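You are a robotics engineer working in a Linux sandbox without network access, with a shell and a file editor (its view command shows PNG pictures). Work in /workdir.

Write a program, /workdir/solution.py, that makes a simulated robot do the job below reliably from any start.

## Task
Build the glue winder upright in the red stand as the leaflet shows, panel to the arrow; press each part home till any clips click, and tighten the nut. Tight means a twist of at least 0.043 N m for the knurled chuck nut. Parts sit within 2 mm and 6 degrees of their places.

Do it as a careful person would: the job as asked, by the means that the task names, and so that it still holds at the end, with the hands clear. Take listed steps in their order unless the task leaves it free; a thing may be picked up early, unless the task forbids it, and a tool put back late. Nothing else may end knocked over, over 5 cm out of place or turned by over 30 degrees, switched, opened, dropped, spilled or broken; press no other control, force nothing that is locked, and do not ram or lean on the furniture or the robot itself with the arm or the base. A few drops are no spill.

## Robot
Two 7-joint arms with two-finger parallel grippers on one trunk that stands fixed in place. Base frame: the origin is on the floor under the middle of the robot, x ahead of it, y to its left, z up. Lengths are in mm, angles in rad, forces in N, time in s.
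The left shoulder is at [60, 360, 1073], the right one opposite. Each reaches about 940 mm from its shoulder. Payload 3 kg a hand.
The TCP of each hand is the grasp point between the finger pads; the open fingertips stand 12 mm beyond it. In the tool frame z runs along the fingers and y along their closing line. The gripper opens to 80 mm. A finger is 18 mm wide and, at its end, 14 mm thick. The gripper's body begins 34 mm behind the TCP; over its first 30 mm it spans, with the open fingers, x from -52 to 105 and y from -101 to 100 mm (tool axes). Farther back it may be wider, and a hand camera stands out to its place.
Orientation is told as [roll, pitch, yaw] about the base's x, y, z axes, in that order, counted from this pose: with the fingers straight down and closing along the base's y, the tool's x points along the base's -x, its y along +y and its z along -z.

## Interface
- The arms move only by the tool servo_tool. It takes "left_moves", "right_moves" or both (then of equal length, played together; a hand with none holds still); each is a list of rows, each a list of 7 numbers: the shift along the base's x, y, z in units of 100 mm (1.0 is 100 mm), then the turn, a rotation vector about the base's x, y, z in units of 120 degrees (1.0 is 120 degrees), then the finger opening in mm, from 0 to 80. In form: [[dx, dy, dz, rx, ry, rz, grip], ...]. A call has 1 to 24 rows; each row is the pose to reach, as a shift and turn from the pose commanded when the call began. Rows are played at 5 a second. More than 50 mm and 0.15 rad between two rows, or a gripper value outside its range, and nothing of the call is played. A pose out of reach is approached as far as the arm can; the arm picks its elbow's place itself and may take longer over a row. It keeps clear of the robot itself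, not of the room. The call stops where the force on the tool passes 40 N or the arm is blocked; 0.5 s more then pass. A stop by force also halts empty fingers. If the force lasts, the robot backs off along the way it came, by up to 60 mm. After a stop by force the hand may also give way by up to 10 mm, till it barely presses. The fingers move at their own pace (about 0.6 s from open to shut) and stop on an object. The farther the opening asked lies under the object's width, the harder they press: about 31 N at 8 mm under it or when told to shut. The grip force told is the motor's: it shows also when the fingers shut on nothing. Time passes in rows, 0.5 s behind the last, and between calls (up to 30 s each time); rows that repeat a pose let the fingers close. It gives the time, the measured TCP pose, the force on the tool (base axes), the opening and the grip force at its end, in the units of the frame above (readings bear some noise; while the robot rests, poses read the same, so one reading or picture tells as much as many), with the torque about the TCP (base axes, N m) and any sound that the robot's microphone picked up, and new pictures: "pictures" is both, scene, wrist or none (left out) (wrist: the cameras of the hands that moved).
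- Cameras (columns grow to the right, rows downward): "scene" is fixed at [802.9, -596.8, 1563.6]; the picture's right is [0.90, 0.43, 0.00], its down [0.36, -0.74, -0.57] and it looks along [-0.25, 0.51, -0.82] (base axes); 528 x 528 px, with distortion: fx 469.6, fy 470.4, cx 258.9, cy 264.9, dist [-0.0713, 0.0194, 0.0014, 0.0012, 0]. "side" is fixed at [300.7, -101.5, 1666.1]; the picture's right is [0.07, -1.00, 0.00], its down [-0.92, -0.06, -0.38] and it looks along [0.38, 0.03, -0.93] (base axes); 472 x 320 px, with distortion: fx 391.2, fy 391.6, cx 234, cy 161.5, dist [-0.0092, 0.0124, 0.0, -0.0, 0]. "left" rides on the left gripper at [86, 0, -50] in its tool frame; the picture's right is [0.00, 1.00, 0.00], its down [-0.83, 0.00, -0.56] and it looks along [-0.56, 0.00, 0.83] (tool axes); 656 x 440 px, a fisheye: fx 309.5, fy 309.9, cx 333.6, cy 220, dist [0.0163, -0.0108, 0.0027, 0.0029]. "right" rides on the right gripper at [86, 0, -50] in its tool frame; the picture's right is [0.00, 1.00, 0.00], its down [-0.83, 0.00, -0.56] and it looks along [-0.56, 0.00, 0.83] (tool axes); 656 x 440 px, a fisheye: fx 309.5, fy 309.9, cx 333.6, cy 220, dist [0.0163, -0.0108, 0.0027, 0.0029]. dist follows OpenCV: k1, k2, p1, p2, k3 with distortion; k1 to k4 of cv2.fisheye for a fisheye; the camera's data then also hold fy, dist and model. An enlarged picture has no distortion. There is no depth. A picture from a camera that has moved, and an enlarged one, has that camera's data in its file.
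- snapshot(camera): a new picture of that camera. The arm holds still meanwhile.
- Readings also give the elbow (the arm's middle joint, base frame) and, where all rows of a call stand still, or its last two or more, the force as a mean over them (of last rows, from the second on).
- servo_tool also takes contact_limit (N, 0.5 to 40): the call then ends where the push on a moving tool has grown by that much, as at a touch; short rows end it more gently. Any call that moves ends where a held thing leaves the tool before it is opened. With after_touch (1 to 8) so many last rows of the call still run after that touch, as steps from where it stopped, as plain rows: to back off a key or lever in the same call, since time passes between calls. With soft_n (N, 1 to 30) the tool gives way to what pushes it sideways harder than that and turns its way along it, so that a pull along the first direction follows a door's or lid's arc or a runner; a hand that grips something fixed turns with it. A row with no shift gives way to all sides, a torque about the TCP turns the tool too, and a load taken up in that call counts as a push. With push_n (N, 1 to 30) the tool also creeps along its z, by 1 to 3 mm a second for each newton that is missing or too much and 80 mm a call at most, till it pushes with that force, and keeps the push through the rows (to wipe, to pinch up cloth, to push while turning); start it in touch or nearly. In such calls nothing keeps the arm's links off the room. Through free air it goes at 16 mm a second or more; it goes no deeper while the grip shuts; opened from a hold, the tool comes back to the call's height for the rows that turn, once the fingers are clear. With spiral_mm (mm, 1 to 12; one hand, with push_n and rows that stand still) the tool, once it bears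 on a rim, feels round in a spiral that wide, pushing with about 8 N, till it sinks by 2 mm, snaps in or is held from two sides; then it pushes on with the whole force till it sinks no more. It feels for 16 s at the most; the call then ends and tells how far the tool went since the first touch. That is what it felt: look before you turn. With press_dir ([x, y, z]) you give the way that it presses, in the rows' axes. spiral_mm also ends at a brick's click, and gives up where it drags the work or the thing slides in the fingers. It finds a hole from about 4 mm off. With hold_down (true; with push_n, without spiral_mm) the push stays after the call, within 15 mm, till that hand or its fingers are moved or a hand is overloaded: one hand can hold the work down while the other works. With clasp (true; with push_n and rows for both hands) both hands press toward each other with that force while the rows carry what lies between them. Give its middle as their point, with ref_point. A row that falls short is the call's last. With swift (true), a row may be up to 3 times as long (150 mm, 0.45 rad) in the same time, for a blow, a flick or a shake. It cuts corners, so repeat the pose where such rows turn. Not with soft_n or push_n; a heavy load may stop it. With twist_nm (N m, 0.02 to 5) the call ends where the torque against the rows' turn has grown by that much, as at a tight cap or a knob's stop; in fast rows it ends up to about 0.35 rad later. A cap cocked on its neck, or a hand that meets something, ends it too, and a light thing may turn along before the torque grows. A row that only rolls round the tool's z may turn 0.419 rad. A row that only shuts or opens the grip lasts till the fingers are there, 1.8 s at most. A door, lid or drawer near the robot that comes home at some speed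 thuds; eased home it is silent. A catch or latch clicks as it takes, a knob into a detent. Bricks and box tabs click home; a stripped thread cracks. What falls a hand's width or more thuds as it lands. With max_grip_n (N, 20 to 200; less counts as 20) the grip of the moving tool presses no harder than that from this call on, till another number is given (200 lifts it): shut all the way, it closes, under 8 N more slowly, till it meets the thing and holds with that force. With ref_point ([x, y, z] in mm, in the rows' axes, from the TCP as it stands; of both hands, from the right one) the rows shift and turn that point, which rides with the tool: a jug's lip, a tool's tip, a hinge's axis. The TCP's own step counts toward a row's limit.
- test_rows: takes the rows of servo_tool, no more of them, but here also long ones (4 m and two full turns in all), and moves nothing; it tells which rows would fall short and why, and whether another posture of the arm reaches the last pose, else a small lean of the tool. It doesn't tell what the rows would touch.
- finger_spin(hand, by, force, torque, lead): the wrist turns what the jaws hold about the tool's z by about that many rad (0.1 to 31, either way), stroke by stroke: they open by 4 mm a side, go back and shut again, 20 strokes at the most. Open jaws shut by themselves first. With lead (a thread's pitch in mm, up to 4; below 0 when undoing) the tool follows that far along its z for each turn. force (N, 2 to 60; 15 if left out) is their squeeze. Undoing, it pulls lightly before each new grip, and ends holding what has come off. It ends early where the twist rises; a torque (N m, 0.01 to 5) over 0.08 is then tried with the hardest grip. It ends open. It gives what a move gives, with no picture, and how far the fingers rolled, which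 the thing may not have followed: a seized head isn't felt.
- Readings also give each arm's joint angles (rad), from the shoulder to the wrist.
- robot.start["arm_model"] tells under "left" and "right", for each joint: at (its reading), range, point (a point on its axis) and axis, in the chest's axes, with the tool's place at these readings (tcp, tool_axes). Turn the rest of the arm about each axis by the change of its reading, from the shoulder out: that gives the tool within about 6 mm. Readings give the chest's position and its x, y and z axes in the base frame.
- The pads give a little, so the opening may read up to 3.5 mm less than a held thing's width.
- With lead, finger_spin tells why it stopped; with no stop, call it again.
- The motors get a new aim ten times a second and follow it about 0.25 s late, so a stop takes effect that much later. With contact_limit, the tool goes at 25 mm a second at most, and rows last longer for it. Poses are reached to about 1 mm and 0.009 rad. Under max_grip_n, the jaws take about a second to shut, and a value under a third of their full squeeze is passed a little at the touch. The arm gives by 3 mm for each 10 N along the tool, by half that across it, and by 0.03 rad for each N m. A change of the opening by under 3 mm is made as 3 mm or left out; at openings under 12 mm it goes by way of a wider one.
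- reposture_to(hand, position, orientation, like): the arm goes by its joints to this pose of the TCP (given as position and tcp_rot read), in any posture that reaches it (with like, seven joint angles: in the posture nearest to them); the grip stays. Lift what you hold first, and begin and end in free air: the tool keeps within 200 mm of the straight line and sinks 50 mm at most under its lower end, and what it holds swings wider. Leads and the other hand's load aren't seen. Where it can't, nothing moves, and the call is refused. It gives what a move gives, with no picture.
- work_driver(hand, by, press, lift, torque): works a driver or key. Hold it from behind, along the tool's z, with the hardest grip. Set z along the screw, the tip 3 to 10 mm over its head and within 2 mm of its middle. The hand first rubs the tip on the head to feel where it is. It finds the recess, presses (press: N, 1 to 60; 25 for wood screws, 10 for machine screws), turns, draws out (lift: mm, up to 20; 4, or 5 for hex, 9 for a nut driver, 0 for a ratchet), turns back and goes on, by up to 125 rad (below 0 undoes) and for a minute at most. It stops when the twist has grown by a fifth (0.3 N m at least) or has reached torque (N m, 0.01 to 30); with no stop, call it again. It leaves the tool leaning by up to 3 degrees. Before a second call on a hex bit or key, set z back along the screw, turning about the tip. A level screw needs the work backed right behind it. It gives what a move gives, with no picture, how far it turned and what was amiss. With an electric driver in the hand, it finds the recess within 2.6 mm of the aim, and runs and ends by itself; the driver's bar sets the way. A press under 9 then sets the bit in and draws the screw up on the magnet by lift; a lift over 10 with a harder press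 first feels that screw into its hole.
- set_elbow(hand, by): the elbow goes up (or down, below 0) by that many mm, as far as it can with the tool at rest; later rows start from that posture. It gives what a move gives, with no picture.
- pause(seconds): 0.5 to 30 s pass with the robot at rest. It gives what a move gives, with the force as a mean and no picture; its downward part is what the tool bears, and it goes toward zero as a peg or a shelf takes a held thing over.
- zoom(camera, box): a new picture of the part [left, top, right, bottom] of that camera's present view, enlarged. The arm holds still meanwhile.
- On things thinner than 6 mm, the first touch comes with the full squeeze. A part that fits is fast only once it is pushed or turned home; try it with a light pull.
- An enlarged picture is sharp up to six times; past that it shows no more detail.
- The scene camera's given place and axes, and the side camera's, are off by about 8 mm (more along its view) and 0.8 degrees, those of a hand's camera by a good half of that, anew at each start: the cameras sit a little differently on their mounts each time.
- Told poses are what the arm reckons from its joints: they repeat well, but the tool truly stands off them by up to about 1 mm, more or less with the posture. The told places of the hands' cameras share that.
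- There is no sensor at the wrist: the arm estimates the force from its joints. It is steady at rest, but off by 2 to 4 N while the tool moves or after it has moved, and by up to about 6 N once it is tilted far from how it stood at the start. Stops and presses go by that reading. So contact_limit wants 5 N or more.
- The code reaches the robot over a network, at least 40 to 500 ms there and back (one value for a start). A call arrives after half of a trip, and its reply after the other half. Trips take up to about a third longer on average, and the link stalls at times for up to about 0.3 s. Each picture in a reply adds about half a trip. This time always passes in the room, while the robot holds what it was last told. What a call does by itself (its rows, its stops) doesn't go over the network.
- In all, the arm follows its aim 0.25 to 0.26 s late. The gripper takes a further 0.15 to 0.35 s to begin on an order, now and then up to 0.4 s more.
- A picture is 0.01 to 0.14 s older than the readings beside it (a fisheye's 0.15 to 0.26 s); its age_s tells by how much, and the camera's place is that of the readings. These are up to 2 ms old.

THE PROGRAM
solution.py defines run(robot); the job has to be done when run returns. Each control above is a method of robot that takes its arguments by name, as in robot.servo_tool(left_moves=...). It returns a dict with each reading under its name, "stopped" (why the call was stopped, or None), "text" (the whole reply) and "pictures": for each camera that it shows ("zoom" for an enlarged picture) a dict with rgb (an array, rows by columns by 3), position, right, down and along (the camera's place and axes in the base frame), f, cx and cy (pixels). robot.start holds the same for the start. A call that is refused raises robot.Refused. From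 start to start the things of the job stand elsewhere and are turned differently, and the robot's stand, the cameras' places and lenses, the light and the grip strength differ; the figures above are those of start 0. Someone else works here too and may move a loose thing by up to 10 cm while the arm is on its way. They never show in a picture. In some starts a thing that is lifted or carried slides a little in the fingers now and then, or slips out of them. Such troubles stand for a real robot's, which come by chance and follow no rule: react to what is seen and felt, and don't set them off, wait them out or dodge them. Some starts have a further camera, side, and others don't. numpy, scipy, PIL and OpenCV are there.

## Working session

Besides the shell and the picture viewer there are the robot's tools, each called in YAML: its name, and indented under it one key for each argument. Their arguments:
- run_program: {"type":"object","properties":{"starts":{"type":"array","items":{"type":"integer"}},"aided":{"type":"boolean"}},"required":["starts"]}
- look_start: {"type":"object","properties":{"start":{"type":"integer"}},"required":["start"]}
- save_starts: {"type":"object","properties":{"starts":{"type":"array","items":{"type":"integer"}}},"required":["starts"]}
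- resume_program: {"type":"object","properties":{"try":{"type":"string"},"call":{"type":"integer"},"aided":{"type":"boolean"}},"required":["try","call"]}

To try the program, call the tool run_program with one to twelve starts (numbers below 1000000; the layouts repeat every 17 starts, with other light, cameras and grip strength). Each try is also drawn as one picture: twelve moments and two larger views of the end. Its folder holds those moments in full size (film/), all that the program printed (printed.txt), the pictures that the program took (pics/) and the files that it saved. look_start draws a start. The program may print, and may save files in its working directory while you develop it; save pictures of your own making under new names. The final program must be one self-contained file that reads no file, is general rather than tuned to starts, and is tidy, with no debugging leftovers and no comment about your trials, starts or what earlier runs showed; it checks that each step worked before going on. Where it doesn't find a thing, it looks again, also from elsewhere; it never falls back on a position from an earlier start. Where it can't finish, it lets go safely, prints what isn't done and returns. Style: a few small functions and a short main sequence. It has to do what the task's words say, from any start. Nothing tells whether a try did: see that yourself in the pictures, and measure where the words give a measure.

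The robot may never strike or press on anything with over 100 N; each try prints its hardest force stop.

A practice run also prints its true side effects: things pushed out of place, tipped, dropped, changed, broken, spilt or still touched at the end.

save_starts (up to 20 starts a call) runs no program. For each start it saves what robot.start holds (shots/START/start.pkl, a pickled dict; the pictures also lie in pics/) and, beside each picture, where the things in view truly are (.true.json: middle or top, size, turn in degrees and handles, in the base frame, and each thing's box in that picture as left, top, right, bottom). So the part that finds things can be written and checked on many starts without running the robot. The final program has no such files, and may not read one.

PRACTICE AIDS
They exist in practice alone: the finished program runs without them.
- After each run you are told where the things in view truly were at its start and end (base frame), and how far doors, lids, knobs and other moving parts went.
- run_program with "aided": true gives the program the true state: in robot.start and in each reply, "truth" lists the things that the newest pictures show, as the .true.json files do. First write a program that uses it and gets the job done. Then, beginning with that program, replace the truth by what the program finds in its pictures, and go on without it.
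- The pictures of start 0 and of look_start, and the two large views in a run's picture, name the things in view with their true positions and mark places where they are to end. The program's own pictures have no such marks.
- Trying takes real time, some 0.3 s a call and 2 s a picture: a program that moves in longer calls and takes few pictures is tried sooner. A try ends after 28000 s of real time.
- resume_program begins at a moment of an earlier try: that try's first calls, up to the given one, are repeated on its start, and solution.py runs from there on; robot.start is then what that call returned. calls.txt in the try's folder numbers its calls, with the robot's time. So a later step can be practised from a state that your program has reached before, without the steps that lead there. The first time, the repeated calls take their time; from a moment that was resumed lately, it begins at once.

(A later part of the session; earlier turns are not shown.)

```bash
cd /workdir; cat src/e_arm.py src/f_room.py
```

```text
# ---------------------------------------------------------------- the arms

DOWNWARD = pose(rot=np.diag([-1.0, 1.0, -1.0]))
SPARE_AT_LEAST, SPARE_AT_EASE = np.full(7, 0.08), np.array([0.5, 0.2, 1.2, 0.17, 1.0, 0.55, 0.2])  # rad, off the joints' ends


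def swing_and_roll(tool):
    """A tool's orientation as a roll about the vertical, then a swing (a rotation vector) away from straight down."""
    swing = unit(np.cross(-Z, tool[:3, 2])) * np.arccos(np.clip(-tool[2, 2], -1, 1))
    return np.r_[swing, heading(Rotation.from_rotvec(-swing).apply(-tool[:3, 0]))]


def path(start, goal, rises=(0, 0), whole_turns=0, speed=45.0):
    """Poses a row apart, eased at both ends: up by the first rise, straight across and down by the second."""
    first, last = np.r_[start[:3, 3], swing_and_roll(start)], np.r_[goal[:3, 3], swing_and_roll(goal)]
    last[6] = first[6] + (last[6] - first[6] + 180) % 360 - 180 + 360 * whole_turns
    corners = np.array([first, first, last, last])
    corners[1:3, 2] += rises
    legs = np.diff(corners, axis=0)
    turns = np.hypot(np.linalg.norm(legs[:, 3:6], axis=1), np.radians(legs[:, 6]))
    times = np.r_[0, np.cumsum(np.maximum(np.linalg.norm(legs[:, :3], axis=1) / speed, turns / 0.125) + 1e-6)]
    count = int(np.ceil(times[-1] + (1.0 if times[-1] > 0.4 else 0)))
    steps = np.minimum(np.minimum(np.arange(count) + 1, count - np.arange(count)) / 2, 1)
    rows = np.array([np.interp(np.cumsum(steps) / steps.sum() * times[-1], times, column) for column in corners.T]).T
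    return [nudge(row[:6]) @ turn(Z, row[6]) @ DOWNWARD for row in rows]


class Chain:
    """The joints of one arm."""

    def __init__(self, start, side):
        model, chest = start["arm_model"][side], pose(start["chest position"], np.transpose(start["chest axes"]))
        self.zero, (low, high) = np.array(model["at"]), np.transpose(model["range"])
        self.low, self.high = low + (0.04, 0.04, 0.04, 0.5, 0.04, 0.04, 0.04), high - 0.04
        self.points, self.axes = apply(chest, model["point"]), unit(model["axis"]) @ chest[:3, :3].T
        self.tool = chest @ pose(model["tcp"], np.transpose(model["tool_axes"]))

    def forward(self, joints):
        """The tool's pose, and a point and the axis of each joint."""
        link, points, axes = np.eye(4), [], []
        turns = Rotation.from_rotvec(self.axes * (joints - self.zero)[:, None]).as_matrix()
        for point, axis, rot in zip(self.points, self.axes, turns):
            points.append(apply(link, point))
            axes.append(link[:3, :3] @ axis)
            link = link @ pose(point - rot @ point, rot)
        return link @ self.tool, np.array(points), np.array(axes)

    def solve(self, goal, joints, spare=0.0, tries=14):
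        """Joint angles near these that reach the goal with that much to spare, or None."""
        low, high = self.low + spare, self.high - spare
        for _ in range(tries):
            tool, points, axes = self.forward(joints)
            error = np.r_[(goal[:3, 3] - tool[:3, 3]) / 300, rotvec(tool, goal)]
            if np.abs(error).max() < 0.004:
                return joints
            slopes = np.r_[np.cross(axes, tool[:3, 3] - points).T / 300, axes.T]
            ease = np.clip(np.minimum(joints - low, high - joints) / 0.5, 0.2, 1) ** 2
            upward = np.eye(7)[2] * np.clip(-0.1 * joints[2], -0.03, 0.03) * (np.abs(error).max() > 0.03)
            step = upward + ease * (slopes.T @ np.linalg.solve(slopes * ease @ slopes.T + 1e-3 * np.eye(6), error - slopes @ upward))
            joints = np.clip(joints + step * min(1, 0.5 / np.abs(step).max()), low, high)
        return None

    def reach(self, goal, spare=SPARE_AT_LEAST):
        """Joint angles that reach the goal with the elbow up, or None."""
        if np.linalg.norm(apply(goal, -207 * Z) - self.points[0]) > 810:
            return None
        facing, middle = np.radians(heading(goal[:3, 3] - self.points[0])), (self.low[6] + self.high[6]) / 2
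        roll = (facing + np.radians(swing_and_roll(goal)[3]) - middle + np.pi) % (2 * np.pi) - np.pi + middle
        return self.solve(goal, np.clip([facing, 0.6, 0, 1.9, 0, 0.65, roll], self.low + spare, self.high - spare), spare, 25)

    def balls(self, joints, with_hand=False):
        """Middles and radii of balls that cover the arm from the shoulder to the flange, or to the fingers."""
        tool, points, axes = self.forward(joints)
        shoulder, elbow, wrist = points[[0, 3, 4]]
        ends = [(0, 0, -215), (0, 0, -150), (0, -55, -65), (0, 55, -65), (70, 0, -70), (0, 0, -20)][:6 if with_hand else 2]
        middles = np.array([*np.linspace(shoulder, elbow, 3), *np.linspace(elbow, wrist, 5)[1:4], wrist + 60 * axes[5],
                            wrist - 60 * axes[5], *apply(tool, ends)])
        return middles, np.array([90, 90, 90, 75, 75, 80, 62, 62, 62, 58, 58, 58, 50, 55][:len(middles)])


class Arm:
    """One arm with its gripper and its hand camera."""

    def __init__(self, robot, side):
        self.robot, self.side, self.chain = robot, side, Chain(robot.start, side)
        self.lens = robot.start["pictures"][side]
        self.read(robot.start)
        self.aim, self.grip, self.load, self.grasp = self.tool, 80.0, None, None
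        axes = np.transpose([self.lens[key] for key in ("right", "down", "along")])
        self.mount = inverse(self.tool) @ pose(self.lens["position"], Rotation.from_matrix(axes).as_matrix())
        self.home = self.high_up(pose(self.chain.points[0] * (2, 1.06, 1)) @ DOWNWARD)

    def read(self, reply):
        at, rot, self.width, force, joints = (reply[f"{self.side}_{key}"] for key in (
            "position", "tcp_rot", "gripper_width", "contact_force", "joint angles"))
        self.tool = pose(at, Rotation.from_euler("xyz", rot).as_matrix()) @ DOWNWARD
        self.force, self.joints, self.reply = np.array(force), np.array(joints), reply

    def play(self, poses, grip=None, rest=0, **options):
        """Aims at the poses, one a row, and rests for some rows. Gives the reason if it didn't get there."""
        self.grip = self.grip if grip is None else float(np.clip(grip, 0, 80))
        poses = [*poses, *poses[-1:] * rest]
        while poses:
            count = len(poses) if len(poses) <= 22 else 18
            rows = [[*((p - self.aim)[:3, 3] / 100).tolist(), *(rotvec(self.aim, p) / np.radians(120)).tolist(), self.grip]
                    for p in poses[:count]]
            self.read(self.robot.servo_tool(**{f"{self.side}_moves": rows}, **options))
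            if self.reply["stopped"] or "out of reach" in self.reply["text"]:
                self.aim = self.tool
                return self.reply["stopped"] or "at the end of its reach"
            self.aim, poses = poses[count - 1], poses[count:]
        return None

    def go(self, poses, grip=None, rest=0, **options):
        """As play, where nothing should stop the arm."""
        reason = self.play(poses, grip, rest, **options)
        if reason:
            raise Trouble(f"the {self.side} arm was {reason}")

    def set_grip(self, opening, rest=1, **options):
        self.go([self.aim], opening, rest, **options)

    def aim_for(self, tool):
        """The aim that brings the tool to this pose, given how far it stands off its aim now."""
        return tool @ inverse(self.tool) @ self.aim

    def home_in(self, tool, within=0.7):
        """Goes slowly down to the pose, or till it touches. A small roll makes the arm finish even its shortest step."""
        aim = shift(z=2) @ tool
        for _ in range(6):
            self.play([*path(self.aim, aim @ turn(Z, 1.2), speed=4), aim], rest=1, contact_limit=8)
            off, touched = (self.tool - tool)[:3, 3], self.reply["stopped"]
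            note('    home_in',off,self.force,touched and 'TOUCH')
            if touched or np.all(np.abs(off) < (within, within, 0.35)):
                break
            aim = pose(self.aim[:3, 3] - off * (0.7, 0.7, 1), tool[:3, :3])
        if distance(self.tool, tool) > 3:
            raise Trouble(f"something is in the way of the {self.side} hand")

    def refold(self, tool, joints):
        """Goes by the joints to a pose in free air, in about this posture."""
        rot = Rotation.from_matrix((tool @ inverse(DOWNWARD))[:3, :3]).as_euler("xyz")
        self.read(self.robot.reposture_to(hand=self.side, position=tool[:3, 3].tolist(), orientation=rot.tolist(), like=joints.tolist()))
        self.aim = tool if distance(tool, self.tool) < 3 else self.tool

    def high_up(self, tool):
        """The pose with the same orientation and bearing in which the wrist stands high over the table."""
        shoulder = self.chain.points[0]
        wrist = shoulder + 400 * unit((apply(tool, -207 * Z) - shoulder) * (1, 1, 0)) + 230 * Z
        return pose(wrist + 207 * tool[:3, 2], tool[:3, :3])

    def effort(self, tool):
        """A cost that is low for poses near the shoulder with the camera on the robot's side."""
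        out = tool[:3, 3] - self.chain.points[0]
        return np.linalg.norm(out) / 500 + 0.2 * tool[:3, 0] @ unit(out)

    def held(self):
        """The part in the fingers, at its place in the room."""
        return Thing(self.load.shape, self.tool @ self.load.pose)

    def fingers(self):
        return [Thing(FINGER, self.tool @ turn(Z, side) @ shift(y=self.width / 2)) for side in (0, 180)]

    def zoom(self, point, radius):
        """An enlarged picture of a ball round a point."""
        x, y, z = apply(inverse(self.tool @ self.mount), point)
        slant, lens = np.arctan2(np.hypot(x, y), z), self.lens
        slant *= 1 + sum(k * slant ** (2 * i + 2) for i, k in enumerate(lens["dist"]))
        middle = np.array([lens["cx"], lens["cy"]]) + lens["f"] * slant * unit([x, y])
        size = np.array(lens["rgb"].shape[1::-1])
        half = np.clip(lens["f"] * np.arctan(radius / np.linalg.norm([x, y, z])), 30, size.min() / 2 - 1)
        middle = np.clip(middle, half, size - half - 1)
        box = np.round(np.r_[middle - half, middle + half]).astype(int).tolist()
        return self.robot.zoom(camera=self.side, box=box)["pictures"]["zoom"]


# ---------------------------------------------------------------- moving about

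TABLE_HEIGHT = 740.0  # a first guess, till the stand is found


def finger_boxes(narrowest, widest):
    """Boxes round the fingers between two openings, in the tool's axes."""
    boxes = np.array([[(-8.7, 0, -5), (8.7, 14.2, 10.3)], [(-6, 0, 10), (6, 14.2, 12.4)], [(-10.5, 8, -36), (10.5, 27, -5)]])
    boxes += np.array([[0, narrowest / 2, 0], [0, widest / 2, 0]])
    return np.r_[boxes, np.sort(boxes * (1, -1, 1), axis=1)]


def hand_boxes(opening, load=None):
    """Boxes round the fingers, the hand and what it holds, in the tool's axes."""
    held = [] if load is None else [[(each.min(axis=0), each.max(axis=0)) for each in np.array_split(
        load.dots[np.argsort(load.shape.dots[:, 2])], 4)]]
    return np.concatenate([finger_boxes(0, opening), HAND, *held])


def gap(boxes, tool, points):
    """The least gap between boxes on the tool and these points."""
    local = apply(inverse(tool), points[np.abs(points - tool[:3, 3]).max(axis=1) < 190])
    return np.maximum(boxes[:, :1] - local, local - boxes[:, 1:]).max(axis=2).min(initial=100)


def lowest(boxes, tool):
    return tool[2, 3] + np.minimum(boxes[:, 0] * tool[2, :3], boxes[:, 1] * tool[2, :3]).sum(axis=1).min()


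class Room:
    """The two arms and what is known of their surroundings."""

    def __init__(self, robot):
        self.arms = [Arm(robot, side) for side in ("left", "right")]
        self.things, self.built, self.misses, self.table = {}, ["stand"], {}, TABLE_HEIGHT

    def other(self, arm):
        return self.arms[arm is self.arms[0]]

    def nearest_arm(self, point):
        return min(self.arms, key=lambda arm: np.linalg.norm(arm.chain.points[0] - point))

    def loose(self):
        return [name for name in self.things if name in PARTS and name not in self.built]

    def lose(self, name):
        """Notes that a part isn't where it was thought to be."""
        self.misses.setdefault(name, []).append(self.things.pop(name).middle)

    def screens(self):
        return [thing for name, thing in self.things.items() if name not in (*POSTS, "bolts")]

    def dots(self, without=()):
        return np.concatenate([np.zeros((0, 3))] + [t.dots for name, t in self.things.items() if name not in without])

    def floor(self, points, margin=0.0):
        """The height of the table or the board under each point, the boards taken wider by the margin."""
        boards = [np.abs(apply(inverse(self.things[name].pose), points)[..., :2]) < BOARD.high[:2] + margin for name in POSTS]
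        return self.table + BOARD.high[2] * np.any(np.all(boards, axis=-1), axis=0)

    def on_table(self, point):
        x, y, _ = apply(inverse(self.things["stand"].pose), point)
        return -315 < x < 400 and -240 < y < 220

    def has_place_for(self, part, thing):
        """Whether a part may be there: on the table, not in another thing and not where it was looked for in vain."""
        others, (along, behind, _) = cKDTree(self.dots(without=POSTS)), apply(inverse(self.things["leaflet"].pose), thing.middle)
        return (self.on_table(thing.middle) and (behind < 0 or abs(along) > LEAFLET.high[0]) and -12 < thing.dots[:, 2].min() - self.table < 25
                and np.mean(others.query(thing.dots)[0] < 2) < 0.15
                and all(np.linalg.norm(thing.middle - miss) > 6 for miss in self.misses.get(part.name, ())))

    def links_leeway(self, arm, joints, dots):
        """How much more room than needed the arm's links have from the table and the things."""
        middles, radii = arm.chain.balls(joints)
        low = middles[:, 2] - radii < dots[:, 2].max(initial=self.table) + 15
        gaps = np.linalg.norm(middles[low, None] - dots[::3], axis=2) - radii[low, None]
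        return min(np.min(middles[:, 2] - radii) - self.table - 15, gaps.min(initial=100) - 10)

    def arms_leeway(self, arm, joints):
        """How much more room than needed the arm has from the other one."""
        other = self.other(arm)
        (mine, my_radii), (theirs, their_radii) = arm.chain.balls(joints, True), other.chain.balls(other.joints, True)
        return np.min(np.linalg.norm(mine[:, None] - theirs, axis=2) - my_radii[:, None] - their_radii) - 20

    def follow(self, arm, joints, poses, dots):
        """The joint angles at the end of these poses, or None if the arm can't go through them."""
        def leeway():
            return np.array([self.links_leeway(arm, joints, dots), self.arms_leeway(arm, joints)])

        wanted = np.minimum(leeway() - 3, -6)
        for tool in poses:
            joints = arm.chain.solve(tool, joints)
            if joints is None or np.any(leeway() < wanted):
                return None
        return joints

    def route(self, arm, start, joints, goal, opening):
        """The lowest clear way to the goal and the joint angles there, or None."""
        def room_at(tool):
            return min(gap(boxes, tool, dots), lowest(boxes, tool) - self.table - 4)

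        boxes, dots, climb = hand_boxes(opening, arm.load), self.dots(), (goal - start)[2, 3]
        wanted = min(12, room_at(start) - 0.5, room_at(goal) - 0.5)
        roll = (swing_and_roll(goal)[3] - swing_and_roll(start)[3] + 180) % 360 - 180
        ways = [(0, 0), (25, 25), *[np.maximum((climb, -climb), 0) + more for more in (0, 30, 70, 120, 180)],
                *itertools.product((0, 50, 110), repeat=2)]
        for whole_turns in (0, -int(np.sign(roll))):
            clear = (path(start, goal, rises, whole_turns) for rises in ways
                     if all(room_at(tool) >= wanted for tool in path(start, goal, rises, whole_turns, speed=12)))
            for poses in itertools.islice(clear, 3):
                end = self.follow(arm, joints, poses, dots)
                if end is not None:
                    return poses, end
        return None

    def try_move(self, arm, goal, grip=None, rest=7):
        """Moves the arm to the goal if there is a clear way, and tells whether there was one."""
        if distance(arm.aim, goal) < 3 and angle(arm.aim, goal) < 1 and grip in (None, arm.grip):
            return True
        for _ in range(3):
            way = self.route(arm, arm.aim, arm.joints, goal, max(arm.width, arm.grip if grip is None else grip))
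            if not way or not arm.play(way[0], grip, rest):
                return bool(way)
            if arm.reply["stopped"]:
                raise Trouble(f"the {arm.side} arm was {arm.reply['stopped']}")
        return False

    def refold_for(self, arm, goal):
        """Lifts the hand high and there folds the arm as the goal needs it. Tells whether that could be done."""
        postures = (arm.chain.reach(goal, spare) for spare in (SPARE_AT_EASE, SPARE_AT_LEAST))
        ways = (self.route(arm, goal, joints, arm.high_up(goal), arm.width) for joints in postures if joints is not None)
        way = next(filter(None, ways), None)
        if not way:
            return False
        if not self.try_move(arm, arm.high_up(arm.aim), rest=0):
            self.park(self.other(arm), refold=False)
            arm.go(path(arm.aim, arm.high_up(arm.aim), (60, 0), speed=20))
        note('  refold',arm.side,arm.joints,way[1])
        arm.refold(arm.high_up(goal), way[1])
        return True

    def move(self, arm, goal, grip=None, rest=7):
        """Moves the arm to the goal, if need be with the other arm out of the way and in another posture."""
        if self.try_move(arm, goal, grip, rest):
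            return
        self.park(self.other(arm))
        if not (self.try_move(arm, goal, grip, rest) or self.refold_for(arm, goal) and self.try_move(arm, goal, grip, rest)):
            raise Trouble(f"the {arm.side} arm finds no clear way")

    def park(self, arm, refold=True):
        if not self.try_move(arm, arm.home, rest=0) and refold:
            self.refold_for(arm, arm.home)

    def hands(self):
        return [thing for arm in self.arms for thing in (*arm.fingers(), Thing(PALM, arm.tool))]

    def look(self, arm, point, radius, screens=()):
        return View(arm.zoom(point, radius), arm.tool, arm.mount, [*self.hands(), *screens])

    def go_to_see(self, arm, point, stations):
        """Brings the arm's camera to the first (azimuth, elevation, distance) from the point that it can reach."""
        boxes, dots = hand_boxes(80), self.dots()
        for azimuth, elevation, away in stations:
            tool = pose(point) @ turn(Z, azimuth) @ turn(Y, -max(35 - elevation, 0)) @ DOWNWARD
            tool[:3, 3] += apply(turn(Z, azimuth) @ turn(Y, elevation), -away * X) - tool[:3, :3] @ arm.mount[:3, 3]
            if gap(boxes, tool, dots) > 20 and lowest(boxes, tool) > self.table + 30:
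                joints = arm.chain.reach(tool)
                if joints is not None and self.arms_leeway(arm, joints) > 0 and self.try_move(arm, tool, 80):
                    return True
        return False
```

```bash
cd /workdir; cat src/h_survey.py src/i_plan.py
```

```text
# ---------------------------------------------------------------- getting to know the table

def view_from_above(room, arm, point, radius, away=330):
    """A picture of a place on the table from the arm's side, or None if the arm can't get there."""
    facing = heading(point - arm.chain.points[0])
    stations = [(facing + aside, elevation, away + more)
                for more in (0, 90, 220) for elevation in (62, 52, 72, 40) for aside in (0, 30, -30)]
    return room.look(arm, point, radius) if room.go_to_see(arm, point, stations) else None


def find_stand(room):
    """Finds the stand in wide views of the table and checks it from nearer. Gives each arm's wide view."""
    for ahead, aside in ((600, 170), (520, 330), (720, 60)):
        views = {arm: view for arm, side in zip(room.arms, (1, -1))
                 if (view := view_from_above(room, arm, np.array([ahead, side * aside, room.table]), 450, away=480))}
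        for _, stand in search([*views.values()], STAND, "red", [(UPRIGHT, yaw) for yaw in range(0, 90, 10)], room.table)[:3]:
            view = view_from_above(room, room.nearest_arm(stand.middle), stand.middle, 90)
            if not view:
                continue
            quarters = [best_match(view, [turned(stand, quarter + a) for a in (-6, -3, 0, 3, 6)], 30, 0.8)[1]
                        for quarter in (0, 90, 180, 270)]
            score, stand = max(((confirm(each, [view], lean=0.1), each) for each in quarters), key=lambda pair: pair[0])
            if score > 0.25:
                room.things.update({"stand": stand, "leaflet": Thing(LEAFLET, stand.pose @ shift(y=160)),
                                    "next kit": Thing(NEXT_KIT, stand.pose)})
                return views
    raise Trouble("the red stand is nowhere to be seen")


def calibrate(room, arm):
    """Finds how the camera truly sits on the hand, from pictures of the fingers, and then the stand by that camera."""
    stand, fingers, sights = room.things["stand"], [], []
    facing = heading(stand.middle - arm.chain.points[0])
    for opening, asides in zip((70, 50, 30), ((0, 15, -15), (70, 55, 40, 25, 10), (-70, -55, -40, -25, -10))):
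        if room.go_to_see(arm, stand.middle, [(facing + aside, elevation, away) for away, elevation in (
                (260, 55), (380, 45), (550, 40)) for aside in asides]):
            sights.append((room.look(arm, stand.middle, 65), stand))
        arm.set_grip(opening, rest=3)
        view = View(arm.zoom(arm.tool[:3, 3], opening / 2 + 32), np.eye(4), arm.mount, [Thing(PALM, np.eye(4))])
        fingers += [(view, Thing(FINGER, inverse(arm.tool) @ finger.pose)) for finger in arm.fingers()]
    mount = Thing(None, arm.mount)
    for view, _ in fingers + sights:
        view.mount = mount
    if np.nanmean(fit(fingers, {mount: slack(mount.pose, 4, 0.6)}, (7, 3, 1.5))) < 0.3:
        raise Trouble(f"the {arm.side} camera doesn't show its fingers where they should be")
    arm.mount = mount.pose
    fit(sights, {stand: slack(stand.pose, 20, (0.1, 0.1, 3))}, (25, 4, 2))


def find_fixtures(room, overviews, views):
    """Finds the leaflet and the two boards, each near its place round the stand."""
    stand = room.things["stand"].pose
    room.table = stand[2, 3]
    room.things.update({"bolts": Thing(BOLTS, stand), "next kit": Thing(NEXT_KIT, stand)})
    for name, shape, at in (("leaflet", LEAFLET, (-10, 195)), ("left board", BOARD, (-150, -15)), ("right board", BOARD, (155, -25))):
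        guesses = [Thing(shape, stand @ shift(*at) @ turn(Z, yaw)) for yaw in np.arange(-15, 15.1, 1.5)]
        found = [best_match(view, guesses, 90, 2.5)[1] for view in overviews]
        scores = [np.nanmean(np.r_[0, fit([(view, thing) for view in overviews + views], {thing: slack(
            thing.pose, (10, 10, 0.1), (0.01, 0.01, 2))}, widths=(6, 5, 4, 3, 2, 1.5, 1))]) for thing in found]
        thing = found[np.argmax(np.multiply(scores, [sum(view.colour_share(each) for view in overviews) for each in found]))]
        room.things[name] = thing if shape is LEAFLET else Thing(POSTS[name], thing.pose)


def second_look(room, shape, thing):
    """Whether a close view from another side bears out that the thing is there, and has this shape."""
    arm, seen = room.nearest_arm(thing.middle), Thing(shape, thing.pose)
    facing = heading(thing.middle - arm.chain.points[0])
    if not room.go_to_see(arm, thing.middle, [(facing + aside, elevation, away) for away, elevation in (
            (230, 55), (330, 50), (450, 45)) for aside in (40, -40, 20, -20, 0)]):
        return False
    view = room.look(arm, thing.middle, shape.radius + 25, room.screens())
    _, seen = best_match(view, [turned(seen, yaw) for yaw in (0, -5, 5)], 12, 0.5)
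    score = confirm(seen, [view], play=(3, 3, 1))
    thing.pose = seen.pose
    return score > 0.22


def identify(room, parts, views, tumbled=False):
    """Notes those of the parts that the views show, the surest first and no two in one place."""
    def sought(part):
        return ROD_IN_HOLDER if part.name == "rod" and not tumbled else part.shape

    for effort in (1, 3, 8):
        for view in views:
            view.screens += [thing for thing in room.screens() if thing not in view.screens]
        found = [(score, part, Thing(part.shape, thing.pose)) for part in parts if part.name not in room.things
                 for score, thing in search(views, sought(part), part.colour, part.stances(tumbled), room.table + 4,
                                            room.on_table, effort, part.mark)]
        for score, part, thing in sorted(found, key=lambda each: -each[0]):
            if score > 0.26 / effort ** 0.4 and part.name not in room.things and room.has_place_for(part, thing):
                if score > 0.45 or second_look(room, sought(part), thing):
                    room.things[part.name] = thing


def scan(room, places, away=330):
    """Views of these places (in the stand's axes), each by the arm nearest to it."""
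    points, views = apply(room.things["stand"].pose, places), []
    for arm in room.arms:
        mine = [point for point in points if room.nearest_arm(point) is arm]
        if mine:
            room.park(room.other(arm))
        views += [view_from_above(room, arm, point, 0.41 * away, away) for point in mine]
    return [view for view in views if view]


TILES = [(x, y, 0) for i, x in enumerate((-240, -80, 80, 240)) for y in (-150, -10, 130)[::(-1) ** i]]


def survey(room):
    overviews = find_stand(room)
    for arm in sorted(room.arms, key=lambda arm: arm is room.nearest_arm(room.things["stand"].middle)):
        room.park(room.other(arm))
        calibrate(room, arm)
    for arm, view in overviews.items():
        view.mount.pose = arm.mount
    views = scan(room, TILES)
    find_fixtures(room, [*overviews.values()], views)
    identify(room, PARTS.values(), views)


def find(room, part):
    """Looks for a part that has gone astray: round where it was last, then all over the table, then from farther off."""
    last = apply(inverse(room.things["stand"].pose), room.misses.get(part.name, np.zeros((0, 3)))[-1:]) * (1, 1, 0)
    for places, away in ((np.reshape([(at - 30 * X, at + 30 * X) for at in last], (-1, 3)), 330), (TILES, 300), (TILES, 420)):
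        identify(room, [part], scan(room, places, away), tumbled=True)
        if part.name in room.things:
            return
    raise Trouble(f"the {part.name} is nowhere to be seen")


# ---------------------------------------------------------------- choosing grasps

TILTS = sorted({*range(-165, 181, 15), -50, -40, 40, 50})
SQUARE, ASKEW = ((0, 0),), (*[(lean, 0) for lean in (-8, 8, -16, 16)], *[(0, skew) for skew in (-15, 15, -30, 30)])
EFFORTS = list(itertools.product((SQUARE, ASKEW), (SPARE_AT_EASE, SPARE_AT_LEAST)))
HAND_CORNERS = np.array([corner for box in HAND for corner in itertools.product(*box.T)])


def nearest_rest(at):
    return max((UPRIGHT, UPSIDE_DOWN, ON_FRONT, ON_BACK, ON_SIDE, inverse(ON_SIDE)), key=lambda rest: rest[2, :3] @ at[2, :3])


def centred(shape, load):
    """The pose in the tool, shifted to the middle between the fingers."""
    return shift(y=-apply(load, shape.middle)[1]) @ load


class Grasp:
    """A way to hold a part, given by the tool's pose on it and the height from which on the pads bear.

    Where room is short the hand leans to one side or is skewed about the vertical; the part follows as the fingers close."""

    def __init__(self, part, tool, width, tips, cost, lean=0, skew=0):
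        self.part, self.pose, self.width, self.cost, self.lean, self.skew = part, tool, width, cost, lean, skew
        self.opening = max(width + 7 + abs(skew) * min(part.shape.radius, 30) / 30, 14)
        self.stretch, self.boxes = np.arange(max(tips, 0), part.top, 0.1)[:, None] * Z, finger_boxes(width, self.opening)
        self.tips = np.array(list(itertools.product((-8.8, 8.8), np.unique(self.boxes[[0, 3], :, 1]), (-5, 12.4))))

    def firm(self, load):
        """Whether the pads cover enough of the part's axis when it has this pose in the tool."""
        x, _, z = np.abs(apply(load, self.stretch) - 4 * Z).T
        return np.sum((x < 7.5) & (z < 8.6) & (0.78 * x + z < 13)) >= min(0.6 * len(x), 40)

    def on(self, room, at, spare):
        """The tool's pose on the part at a pose, that far over the floor, and the part's pose in the tool then; or None."""
        tool = at @ self.pose
        if abs(tool[2, 1]) > 0.35 or tool[2, 2] > -0.4:
            return None
        leaning = about(apply(tool, 7.5 * Z), turn(Z, self.skew) @ turn(unit(np.cross(tool[:3, 1], Z)), self.lean))
        tips = apply(leaning @ tool, self.tips)
        tool = shift(z=max(0.0, spare - np.min(tips[:, 2] - room.floor(tips, 1.5)))) @ leaning @ tool
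        load = centred(self.part.shape, inverse(tool) @ leaning @ at)
        return (tool, load) if self.firm(load) else None


def grasps_of(part, leans):
    """Grasps across the part, turned about its axis and tilted about the closing line; a round one also from end to end."""
    for side, tilt, tips, (lean, skew) in itertools.product(part.sides or range(0, 360, 30), TILTS, part.tips, leans):
        tool = turn(Z, side) @ turn(Y, tilt) @ DOWNWARD @ shift(x=4 * np.sin(np.radians(tilt)), z=-7.5)
        cost = 0.6 * part.tips.index(tips) + 0.2 * (side in part.sides[2:]) + abs(skew) / 20
        yield Grasp(part, shift(z=tips - apply(tool, PAD)[:, 2].min()) @ tool, part.width(side), tips, cost, lean, skew)
    for side, way, (lean, skew) in itertools.product(range(0, 360, 30), (90, -90), leans):
        if not part.sides and part.shape.high[2] < 40:
            tool = pose(part.shape.middle) @ turn(Z, side) @ turn(X, way) @ shift(z=-6)
            yield Grasp(part, tool, part.shape.high[2], 0, 0.8 + abs(skew) / 20, lean, skew)


@dataclass(eq=False)
class Move:
    """One grasp that takes a part to a goal, with what it costs and the loose parts that are in its way."""
    arm: Arm
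    grasp: Grasp
    tool: np.ndarray
    load: np.ndarray
    cost: float
    blockers: list
    goal: np.ndarray = None
    last: bool = False  # whether the goal is in the build


class Planner:
    """Finds ways to move one part among the other things."""

    def __init__(self, room, part, looks=()):
        self.room, self.part, self.at, self.looks = room, part, room.things[part.name].pose, looks
        self.grasps, self.patience = {}, 30000
        self.loose = {name: room.things[name].dots for name in room.loose() if name not in (part.name, "rod")}
        self.build = room.dots(without=set(room.things) - set(room.built))
        self.fixed = room.dots(without=[part.name, *self.loose, *room.built])
        self.everything, self.holds, self.reached, self.spare = room.dots(without=[part.name]), {}, {}, SPARE_AT_EASE

    def judge(self, grasp, tool):
        """What it costs to have the hand there, and the loose parts in its way; None if it can't be there."""
        self.patience -= 1
        if self.patience < 0:
            raise Trouble(f"no way was found to move the {self.part.name}")
        corners = apply(tool, HAND_CORNERS)
        headroom = np.min(corners[:, 2] - self.room.floor(corners, 15))
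        if (headroom < 4 or gap(HAND, tool, self.fixed) < 6 or gap(HAND, tool, self.build) < 5
                or gap(grasp.boxes, tool, self.build) < 0.1 or gap(grasp.boxes, tool, self.fixed) < 0.4):
            return None
        gaps = {name: min(gap(grasp.boxes, tool, dots), gap(HAND, tool, dots) - 2)
                for name, dots in self.loose.items() if np.abs(dots[0] - tool[:3, 3]).max() < 220}
        blockers = [name for name in gaps if gaps[name] < 2]
        tight = min([10, headroom, *[each for each in gaps.values() if each >= 2]])
        return 1.5 * np.arccos(np.clip(-tool[2, 2], -1, 1)) + 3 / tight + 6 * len(blockers), blockers

    def reaches(self, arm, tool, rise):
        """Whether the arm gets there, and that much higher too."""
        key = arm.side, rise, self.spare.sum(), tool.round(1).tobytes()
        if key not in self.reached:
            joints = arm.chain.reach(tool, self.spare)
            self.reached[key] = (joints is not None and self.room.links_leeway(arm, joints, self.everything) > 0
                                 and arm.chain.solve(shift(z=rise) @ tool, joints, SPARE_AT_LEAST / 2) is not None)
        return self.reached[key]

    def holds_at(self, at, leans):
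        """The ways to take hold of the part at a pose, the cheapest first.

        The move for which the last look was taken counts as cheaper, and after two looks its arm keeps the task."""
        key, dots = (at.tobytes(), leans), apply(at, self.part.shape.dots)
        if leans not in self.grasps:
            self.grasps[leans] = list(grasps_of(self.part, leans))
        if key not in self.holds:
            spare = 0.7 + min(0.0, np.min(dots[:, 2] - self.room.floor(dots, -2))) if at is self.at else 1.1
            holds, arms = [], [self.looks[-1].arm] if at is self.at and len(self.looks) > 1 else self.room.arms
            for grasp in self.grasps[leans]:
                tool, load = grasp.on(self.room, at, spare) or (None, None)
                verdict = tool is not None and gap(HAND, tool, dots) > 4 and self.judge(grasp, tool)
                if verdict and grasp.skew and cKDTree(apply(tool @ load, self.part.shape.dots)).query(
                        self.everything, distance_upper_bound=2)[0].min() < 2:
                    continue
                for arm in arms if verdict else ():
                    begun = any(look.arm is arm and angle(look.tool, tool) < 20 for look in self.looks[-1:])
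                    cost = grasp.cost + verdict[0] + arm.effort(tool) + 5 * abs(tool[2, 1]) - 0.7 * begun
                    holds.append(Move(arm, grasp, tool, load, cost, verdict[1]))
            self.holds[key] = sorted(holds, key=lambda hold: hold.cost)
        return self.holds[key]

    def moves(self, at, goals, leans=SQUARE, rise=30):
        """For each hold of the part at a pose, the best way to one of the goals."""
        for hold in self.holds_at(at, leans):
            options = []
            for goal in goals:
                tool = goal @ inverse(hold.load)
                tips = apply(tool, hold.grasp.tips)
                verdict = (tool[2, 2] < -0.4 and np.all(tips[:, 2] > self.room.floor(tips) + 0.3)
                           and self.reaches(hold.arm, hold.tool, 50) and self.judge(hold.grasp, tool))
                if verdict:
                    options.append(replace(hold, goal=goal, cost=hold.cost + verdict[0] + hold.arm.effort(tool),
                                           blockers=hold.blockers + verdict[1]))
            yield from itertools.islice((move for move in sorted(options, key=lambda move: move.cost)
                                         if self.reaches(hold.arm, move.goal @ inverse(hold.load), rise)), 1)

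    def best_move(self, at, goals, leans=SQUARE, rise=30):
        return min(itertools.islice(self.moves(at, goals, leans, rise), 6), key=lambda move: move.cost, default=None)

    def seats(self):
        """The poses in the build that are right for the part."""
        spins = (0,) if self.part.name == "housing" else (0, 180) if self.part.sides else range(0, 360, 30)
        height = self.part.seat + self.part.drops * (self.part.travel + 1)
        return [self.room.things[self.part.base].pose @ shift(z=height) @ turn(Z, spin) for spin in spins]

    def free_spots(self, away_from=()):
        """A few level places on the mat and the boards with much room round them, near the robot and off these points."""
        grid = apply(self.room.things["stand"].pose, list(itertools.product(range(-230, 231, 10), range(-170, 101, 10), [0])))
        crowd = np.r_[self.everything[self.everything[:, 2] < self.room.table + 100], np.reshape(away_from, (-1, 3))]
        space, size = cKDTree(crowd[:, :2]).query(grid[:, :2])[0], np.linalg.norm(self.part.shape.high[:2]) + 3
        near = np.min([np.linalg.norm(grid - arm.chain.points[0], axis=1) for arm in self.room.arms], axis=0)
        good = (space > self.part.shape.radius + 8) & (self.room.floor(grid, size) == self.room.floor(grid, -size))
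        spots = []
        for spot in grid[good][np.argsort((np.abs(near - 620) / 6 - np.minimum(space, 80))[good])]:
            if len(spots) < 5 and all(np.linalg.norm(spot - other) > 60 for other in spots):
                spots.append(np.r_[spot[:2], self.room.floor(spot)])
        return spots

    def stopovers(self, rests, away_from=()):
        """Poses at free spots in which the part lies flat, in lists by rest and spot."""
        for rest, spot in itertools.product(rests, self.free_spots(away_from)):
            things = [resting(self.part.shape, rest, yaw, spot) for yaw in range(0, 360, 30)]
            yield [thing.pose for thing in things
                   if np.all(self.room.floor(thing.dots, 3) == spot[2]) and np.all(self.room.floor(thing.dots, -3) == spot[2])]

    def toward_seat(self, at, stops, leans=SQUARE):
        """The first move of a way into the build on which the part is put down so many times, or None."""
        if not stops:
            return self.best_move(at, self.seats(), leans, self.build[:, 2].max() - self.seats()[0][2, 3] + 15)
        lying = (ON_FRONT, ON_SIDE) if at[2, 2] < -0.7 else () if at[2, 2] > 0.7 else (nearest_rest(at),)
        for goals in self.stopovers((UPRIGHT, *lying)):
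            moves = [move for move in (self.best_move(at, [goal], leans) for goal in goals) if move]
            for move in sorted(moves, key=lambda move: move.cost):
                if self.toward_seat(move.goal, stops - 1):
                    return move
        return None

    def next_move(self):
        """The next move toward the seat, by the way with the fewest stops."""
        for stops, leans, self.spare in [(stops, leans, spare) for counts in ((0, 1), (2,)) for leans, spare in EFFORTS
                                         for stops in counts]:
            move = self.toward_seat(self.at, stops, leans)
            if move:
                return replace(move, last=not stops)
        raise Trouble(f"there is no way to bring the {self.part.name} to its place")

    def move_aside(self, away_from):
        """A move that takes the part to a free spot off these points, upright if that can be."""
        for leans, self.spare in EFFORTS:
            for goals in self.stopovers((UPRIGHT, nearest_rest(self.at)), away_from):
                move = self.best_move(self.at, goals, leans)
                if move:
                    return move
        raise Trouble(f"there is no way to put the {self.part.name} aside")
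```

```bash
cd /workdir; cat src/j_hands.py; cat dev/harness.py dev/harness2.py dev/mk.sh dev/res.sh dev/dry.py
```

```text
# ---------------------------------------------------------------- taking and putting down

def over(room, arm, tool, opening, margin):
    """The tool's pose, raised till the hand and its load are that far from everything."""
    boxes, dots = hand_boxes(opening, arm.load), room.dots()
    for _ in range(150):
        if min(gap(boxes, tool, dots), lowest(boxes, tool) - room.table - 5) >= margin:
            break
        tool = shift(z=2) @ tool
    return tool


def settled(part, at):
    """The pose with a small tilt taken out, and with its x level if the part is round and doesn't stand."""
    if not part.sides and abs(at[2, 2]) < 0.99:
        at = at @ turn(Z, np.degrees(np.arctan2(at[2, 0], -at[2, 1])))
    tilt = np.cross(at[:3, :3] @ nearest_rest(at)[2, :3], Z)
    return about(apply(at, part.shape.middle), nudge(np.r_[0, 0, 0, tilt])) @ at if np.linalg.norm(tilt) < 0.09 else at


def measure(room, move):
    """Fits the part's pose to two close views from over it, and tells whether it is there."""
    arm, part, opening = move.arm, move.grasp.part, move.grasp.opening
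    thing = room.things[part.name]
    room.park(room.other(arm))
    hover = over(room, arm, move.tool, opening, 12)
    swings = [about(thing.middle, turn(Z, degrees)) @ hover for degrees in (50, -50, 30, -30)]
    firsts = sorted(swings[:2], key=lambda tool: angle(tool, arm.tool)) + swings[2:] + [shift(z=50) @ hover]
    if not any(room.try_move(arm, over(room, arm, tool, opening, 12), opening) for tool in firsts):
        room.move(arm, shift(z=30) @ hover, opening)
    views = [room.look(arm, thing.middle, part.shape.radius + 12, room.screens())]
    room.move(arm, hover, opening)
    views.append(room.look(arm, thing.middle, part.shape.radius + 12, room.screens()))
    best_of(views, thing, [turn(axis, 180) for axis in (X, Y, Z)], 4, (4, 4, 6), 6)
    thing.pose = settled(part, thing.pose)
    shares = fit([(view, thing) for view in views], {thing: slack(pose(thing.middle), 1, (0.01, 0.01, 2))},
                 (1.2,), (0.25, 0.2, 0.15, 0.1))
    return np.mean(np.nan_to_num(shares) * [view.colour_share(thing) for view in views]) > 0.2


def rise(room, arm, margin=15):
    """Goes straight up till the hand and its load are clear."""
    arm.go(path(arm.aim, over(room, arm, arm.aim, arm.width, margin), speed=8))


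def grip(room, move):
    """Takes hold of the part and lifts it."""
    arm, grasp, name = move.arm, move.grasp, move.grasp.part.name
    hover = over(room, arm, move.tool, grasp.opening, 10)
    room.move(arm, hover, grasp.opening, rest=0)
    arm.home_in(move.tool)
    load = inverse(arm.tool) @ move.tool @ move.load
    arm.set_grip(0, rest=2, max_grip_n=20 if grasp.part.top < 3 else 200)
    note('  width',arm.width,'of %.1f'%grasp.width,arm.reply[arm.side+'_finger_force'])
    if not -4 < arm.width - grasp.width < 1.5:
        raise Trouble(f"the fingers didn't get the {name}")
    shape = room.things.pop(name).shape
    arm.load, arm.grasp = Thing(shape, centred(shape, pose(load[:3, 3], move.load[:3, :3]))), grasp
    rise(room, arm)


def let_go(room, arm):
    """Opens the fingers and draws them back. Gives the part that they held."""
    thing = room.things[arm.grasp.part.name] = arm.held()
    arm.load = None
    arm.set_grip(arm.grasp.opening, rest=2)
    rise(room, arm, 8)
    return thing


def put_down(room, arm, goal):
    tool = goal @ inverse(arm.load.pose)
    room.move(arm, over(room, arm, tool, arm.width, 12), rest=1)
    arm.home_in(tool)
    let_go(room, arm)


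def take(room, part, plan=Planner.next_move, depth=0):
    """Takes the part by the move that the plan gives, once nothing is in the way and a close look bears it out."""
    looks = []
    for _ in range(9):
        if part.name not in room.things:
            find(room, part)
        move = plan(Planner(room, part, looks))
        note(part.name,move.arm.side,label(move.grasp),'last' if move.last else 'stopover %s'%six(move.goal),move.blockers)
        if move.blockers and depth < 2:
            near = np.r_[apply(move.tool, HAND_CORNERS), room.things[part.name].dots]
            aside = take(room, PARTS[move.blockers[0]], lambda planner: planner.move_aside(near), depth + 1)
            put_down(room, aside.arm, aside.goal)
        elif move.blockers:
            break
        elif looks and looks[-1].arm is move.arm and (len(looks) > 1 or angle(looks[-1].tool, move.tool) < 40):
            grip(room, move)
            return move
        elif measure(room, move):
            looks.append(move)
        else:
            room.lose(part.name)
            looks = []
    raise Trouble(f"the {part.name} can't be taken")


def fetch(room, part):
    """Takes the part in a way that lets it go into the build; turns it or hands it on by putting it down."""
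    for _ in range(5):
        move = take(room, part)
        if move.last:
            return move
        put_down(room, move.arm, move.goal)
    raise Trouble(f"the {part.name} can't be brought into a fit position")


import pickle, time, os, sys
np.set_printoptions(precision=2, suppress=True, linewidth=170)
def truth(o):
    t=o.get('truth'); t=t['things'] if isinstance(t,dict) else t
    return {x['name']:x for x in t or []}
_vi=View.__init__
def _init(s,picture,*a,**k): _vi(s,picture,*a,**k); s.rgb=picture['rgb']
View.__init__=_init
def pack(v): return dict(pic=dict(rgb=v.rgb,f=v.focal,cx=v.centre[0],cy=v.centre[1]),carrier=v.carrier,mount=v.mount.pose)
def unpack(d): return View(d['pic'],d['carrier'],d['mount'])
def draw(view,things,scale=1):
    im=view.rgb.copy()
    if scale!=1: im=cv2.resize(im,None,fx=scale,fy=scale,interpolation=cv2.INTER_CUBIC)
    for t,col in zip(things,itertools.cycle([(255,0,255),(255,255,0),(0,255,255)])):
        ids,w=view.edges(t); u=(view.pixels(apply(t.pose,t.shape.points[ids]))+.5)*scale-.5
        for p in u: cv2.circle(im,(int(p[0]*16),int(p[1]*16)),14,col,-1,cv2.LINE_AA,4)
    return np.ascontiguousarray(im[::-1,::-1] if view.camera[2,1]>0 else im)
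def sheet(ims,out,cols=3,size=560,labels=None):
    ims=[cv2.resize(i,(size,size),interpolation=cv2.INTER_AREA) for i in ims]
    for i,l in zip(ims,labels or []): cv2.putText(i,str(l),(4,16),0,.5,(255,255,0),1,cv2.LINE_AA)
    while len(ims)%cols: ims.append(np.zeros_like(ims[0]))
    cv2.imwrite(out,np.vstack([np.hstack(ims[i:i+cols]) for i in range(0,len(ims),cols)])[...,::-1])
def six(p): return np.r_[p[:3,3],np.degrees(Rotation.from_matrix(p[:3,:3]).as_rotvec())]
LONG={'tail piece':'tail piece','blue contact board':'contact board','round cell':'cell','green control board':'control board','drive motor':'motor','gearbox':'gearbox','ball bearing':'bearing','winding rod':'rod','cell sleeve':'cell sleeve','motor mount':'motor mount','tool housing':'housing','nose piece':'nose piece','chuck body':'chuck body','knurled chuck nut':'nut','collet':'collet'}
ALLSH={**SHAPES,**POSTS,'stand':STAND,'bolts':BOLTS,'leaflet':LEAFLET,'next kit':NEXT_KIT}
def freeze(room): return dict(things={n:t.pose.copy() for n,t in room.things.items()},built=list(room.built),table=room.table,misses=dict(room.misses),aims=[a.aim for a in room.arms],grasps=[a.grasp and {**vars(a.grasp),'part':a.grasp.part.name} for a in room.arms],arms=[(a.mount,a.grip,None if a.load is None else ([n for n in SHAPES if SHAPES[n] is a.load.shape][0],a.load.pose)) for a in room.arms])
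def thaw(room,f):
    room.things={n:Thing(ALLSH[n],p.copy()) for n,p in f['things'].items()}; room.built=list(f['built']); room.table=f['table']; room.misses=dict(f['misses'])
    for a,(m,g,l) in zip(room.arms,f['arms']): a.mount,a.grip,a.load=m,g,l and Thing(SHAPES[l[0]],l[1])
    for a,g in zip(room.arms,f.get('grasps',())): 
        if isinstance(g,dict): a.grasp=Grasp.__new__(Grasp); vars(a.grasp).update(g,part=PARTS[g['part']])
def note(*a): pass
def label(g):
    p=g.pose; side=heading(p[:3,1])-90; tilt=np.degrees(np.arctan2(-(turn(Z,-side)@p)[0,2],-p[2,2]))
    return ('end' if abs(p[2,1])>.5 else '%d/%d'%(round(side)%360,round(tilt)))+('L%dS%d'%(g.lean,g.skew) if g.lean or g.skew else '')


import builtins, re, resource
START=int(re.findall(r'start(\d+)',os.getcwd())[-1]) if 'start' in os.getcwd() else -1
def note(*a):
    with open('log.txt','a') as f: builtins.print(*a,file=f)
class Proxy:
    def __init__(s,robot,start=None,calls=0): s.r=robot; s.start=start or robot.start; s.calls=calls; s.Refused=robot.Refused; s.last=robot.start; s.truth={}
    def __getattr__(s,name):
        f=getattr(s.r,name)
        def g(**k):
            s.calls+=1; o=f(**k); s.last=o
            if o.get('truth'): s.truth.update({LONG.get(n,n):t for n,t in truth(o).items()})
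            if name!='zoom':
                extra=[l for l in o['text'].split('\n') if not re.match(r'(left_|right_|chest|t:|truth)',l) and l.strip()]
                extra=[l for l in extra if not re.match(r'(left|right) joints allow|stops so far',l)]
                if extra or o.get('stopped'): note('   #',s.calls,name,('|'.join(extra) or o.get('stopped'))[:400])
            return o
        return g
LOOKS=[]; NDUMP=[0]
_look=Room.look
def _l(s,*a,**k): v=_look(s,*a,**k); LOOKS.append(v); del LOOKS[:-4]; return v
Room.look=_l
def dump(tag,views,things,P):
    f='d%03d_%s'%(P.calls,tag.replace(' ','_'))
    sheet([draw(v,things) for v in views],f+'.jpg',cols=len(views),size=640)
    pickle.dump(dict(views=[pack(v) for v in views],things=[([n for n in ALLSH if ALLSH[n] is t.shape][0],t.pose.copy()) for t in things],arms=[(a.tool,a.width) for a in ROOM[0].arms]),open(f+'.pkl','wb'))
ROOM=[]
def checkpoint(room,P,tag,**more):
    st={k:v for k,v in P.start.items() if k!='truth'}
    pickle.dump(dict(calls=P.calls,room=freeze(room),start=st,**more),open('cp_%s.pkl'%tag.replace(' ','_'),'wb')); note('checkpoint',tag,'call',P.calls,'t',P.last.get('t'),'cpu %.0f'%time.process_time(),'MB',resource.getrusage(0).ru_maxrss//1024)
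def begin(robot):
    import signal
    def boom(*a): raise SystemExit('WATCHDOG')
    signal.signal(signal.SIGALRM,boom); signal.alarm(globals().get('WATCH',900))
    f='/workdir/dev/resume%d.pkl'%START
    if robot.start['t']>0.5:
        c=pickle.load(open(f,'rb')); P=Proxy(robot,c['start'],c['calls']); room=Room(P); thaw(room,c['room'])
        for i,a in enumerate(room.arms): a.read(robot.start); a.aim=c['room']['aims'][i] if distance(c['room']['aims'][i],a.tool)<3 else (note('REPLAY DIVERGED'),a.tool)[1]
    else: c=None; P=Proxy(robot); room=Room(P)
    ROOM[:]=[room]
    return P,room,c
def versus(P,name,thing):
    t=P.truth.get(name)
    return '' if t is None else 'vs truth %s yaw %.1f tilt %.1f'%(thing.middle-t['centre'],t['yaw'],t['tilt'])
def use(P,room):
    g=globals()
    m0,s0=g['measure'],g['sight']
    def m1(room,move):
        th=room.things[move.grasp.part.name]; was=th.pose.copy(); ok=m0(room,move)
        note(' measure',move.grasp.part.name,ok,'moved',th.middle-apply(was,th.shape.middle),'%.1f'%angle(was,th.pose),six(th.pose),'low %.2f'%(th.dots[:,2].min()-room.floor(th.middle)),versus(P,move.grasp.part.name,th))
        dump('m',LOOKS[-2:],[th],P); return ok
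    def s1(room,arm,thing,*a,**k):
        was=thing.pose.copy(); S=room.things['stand'].pose.copy(); r=s0(room,arm,thing,*a,**k); S1=room.things['stand'].pose
        note(' sight',P.calls,'moved',six(inverse(was)@thing.pose),'build',(S1-S)[:3,3],'in stand',six(inverse(S1)@thing.pose),'last',six(inverse(S1)@room.things[room.built[-1]].pose),np.round(r,2)[:2] if np.ndim(r) else '%.2f'%r)
        dump('s',LOOKS[-2:],[thing]+[room.things[n] for n in room.built[::-1][:2]],P); return r
    g['measure'],g['sight']=m1,s1
#!/bin/bash
cd /workdir; cat src/[a-x]_*.py dev/harness.py "$@" > /workdir/solution.py
#!/bin/bash
# res.sh runfolder tag
cd /workdir; k=${1##*start}; cp runs/$1/cp_$2.pkl dev/resume$k.pkl; python3 -c "import pickle;print('$1',pickle.load(open('dev/resume$k.pkl','rb'))['calls'])"
import os; os.environ['OPENBLAS_NUM_THREADS']='1'
exec(open('/workdir/dev/lib.py').read()); cv2.setNumThreads(1)
import types, glob, collections, traceback
STEP=2.5; DEPTH=5
class Fake:
    class Refused(Exception): pass
    def __init__(s,start):
        s.start=start; s.o=dict(start); s.ch={k:Chain(start,k) for k in('left','right')}; s.calls=0; s.rows=0; s.short=0; s.held={}
        for c in s.ch.values(): c.low=c.low-0.02; c.high=c.high+0.02
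        s.cmd={k:pose(start[k+'_position'],Rotation.from_euler('xyz',start[k+'_tcp_rot']).as_matrix())@DOWNWARD for k in s.ch}
    def put(s,k,tool,j):
        s.cmd[k]=tool; s.o.update({k+'_position':tool[:3,3],k+'_tcp_rot':Rotation.from_matrix((tool@inverse(DOWNWARD))[:3,:3]).as_euler('xyz'),k+'_joint angles':j,'stopped':None})
    def reposture_to(s,hand,position,orientation,like):
        s.calls+=1; s.rows+=25; s.rep=getattr(s,'rep',0)+1
        s.put(hand,pose(position,Rotation.from_euler('xyz',orientation).as_matrix())@DOWNWARD,np.array(like)); return dict(s.o)
    def servo_tool(s,**kw):
        s.calls+=1
        for k in s.ch:
            rows=kw.get(k+'_moves')
            if not rows: continue
            assert len(rows)<=24
            s.rows+=len(rows)+2.5; c0=last=s.cmd[k]; j=np.array(s.o[k+'_joint angles'])
            for r in rows:
                t=pose(c0[:3,3]+100*np.array(r[:3]),Rotation.from_rotvec(np.radians(120)*np.array(r[3:6])).as_matrix()@c0[:3,:3])
                assert distance(t,last)<=50 and np.radians(angle(t,last))<=.15,('row',distance(t,last),angle(t,last))
                n=s.ch[k].solve(t,j,0,25)
                if n is None: s.short+=1; s.where=traceback.extract_stack()[-4].name
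                else: j=n
                last=t
            s.put(k,last,j); s.o[k+'_gripper_width']=max(rows[-1][6],s.held.get(k,0))
        return dict(s.o)
def load(k):
    if os.path.exists(f'dev/room{k}.pkl'): st,fr=pickle.load(open(f'dev/room{k}.pkl','rb'))
    else: c=pickle.load(open(sorted(glob.glob(f'runs/*_start{k}/cp_survey.pkl'))[-1],'rb')); st,fr=c['start'],c['room']
    R=Fake(st); room=Room(R); thaw(room,fr); return R,room
rng=np.random.default_rng(int(os.environ.get('SEED',0)))
Room.look=lambda s,*a,**k: types.SimpleNamespace(colour_share=lambda t:1)
def lock_on(sights,loose,reach):
    for t in loose: t.pose=pose(rng.normal(0,.3,3))@t.pose
fit=lambda sights,*a,**k: np.ones(len(sights))
best_of=lambda views,thing,*a: lock_on(0,[thing],0)
sight=lambda *a,**k:.6
def press(arm,force,depth): arm.go(path(arm.aim,shift(z=DEPTH-depth)@arm.aim))
_grip,_let=grip,let_go
LINE=[]
def grip(room,move):
    room.arms[0].robot.held[move.arm.side]=move.grasp.width-1; _grip(room,move)
    LINE.append('%s:%s%s%s'%(move.grasp.part.name[:3]+move.grasp.part.name[-1],move.arm.side[0],label(move.grasp),'' if move.last else '>up' if move.goal[2,2]>.9 else '>lay'))
def let_go(room,arm): arm.robot.held[arm.side]=0; return _let(room,arm)
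def note(*a):
    if os.environ.get('V'): print(*a)
def dry(k):
    R,room=load(k); LINE.clear(); t00=time.time(); fails=[]
    for n,part in PARTS.items():
        t0=time.time()
        try:
            if n not in room.things: raise Trouble('missing')
            move=fetch(room,part); hold_over(room,move)
            if n=='nut' and 'dry_nut' in globals(): dry_nut(room,move.arm)
            elif part.drops: drop_in(room,move.arm)
            else: push_in(room,move.arm); let_go(room,move.arm)
        except Trouble as e:
            fails.append(f'!! {n}: {e} '+'/'.join(f.name for f in traceback.extract_tb(e.__traceback__)[1:]))
            if os.environ.get('STOP'): globals().update(room=room,R=R); raise
            for a in room.arms: a.load=None; R.held.clear(); R.put(a.side,a.home,a.chain.reach(a.home)); a.read(R.o); a.aim=a.tool
        room.things[n]=Thing(part.shape,room.things[part.base].pose@shift(z=part.seat)); room.built.append(n)
        if time.time()-t0>8: LINE.append('(%.0fs)'%(time.time()-t0))
    print(k,'L%d'%(int(k)%17),' '.join(l for l in LINE if os.environ.get('ALL') or not l.endswith('/0')),'| calls',R.calls,'sim %.0f'%(R.rows/5),'short',R.short,getattr(R,'where',''),'rep',getattr(R,'rep',0),'cpu %.0f'%(time.time()-t00),flush=True)
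    for f in fails: print('     ',f,flush=True)
if __name__=='__main__':
    for k in sys.argv[1:]: dry(k)
```

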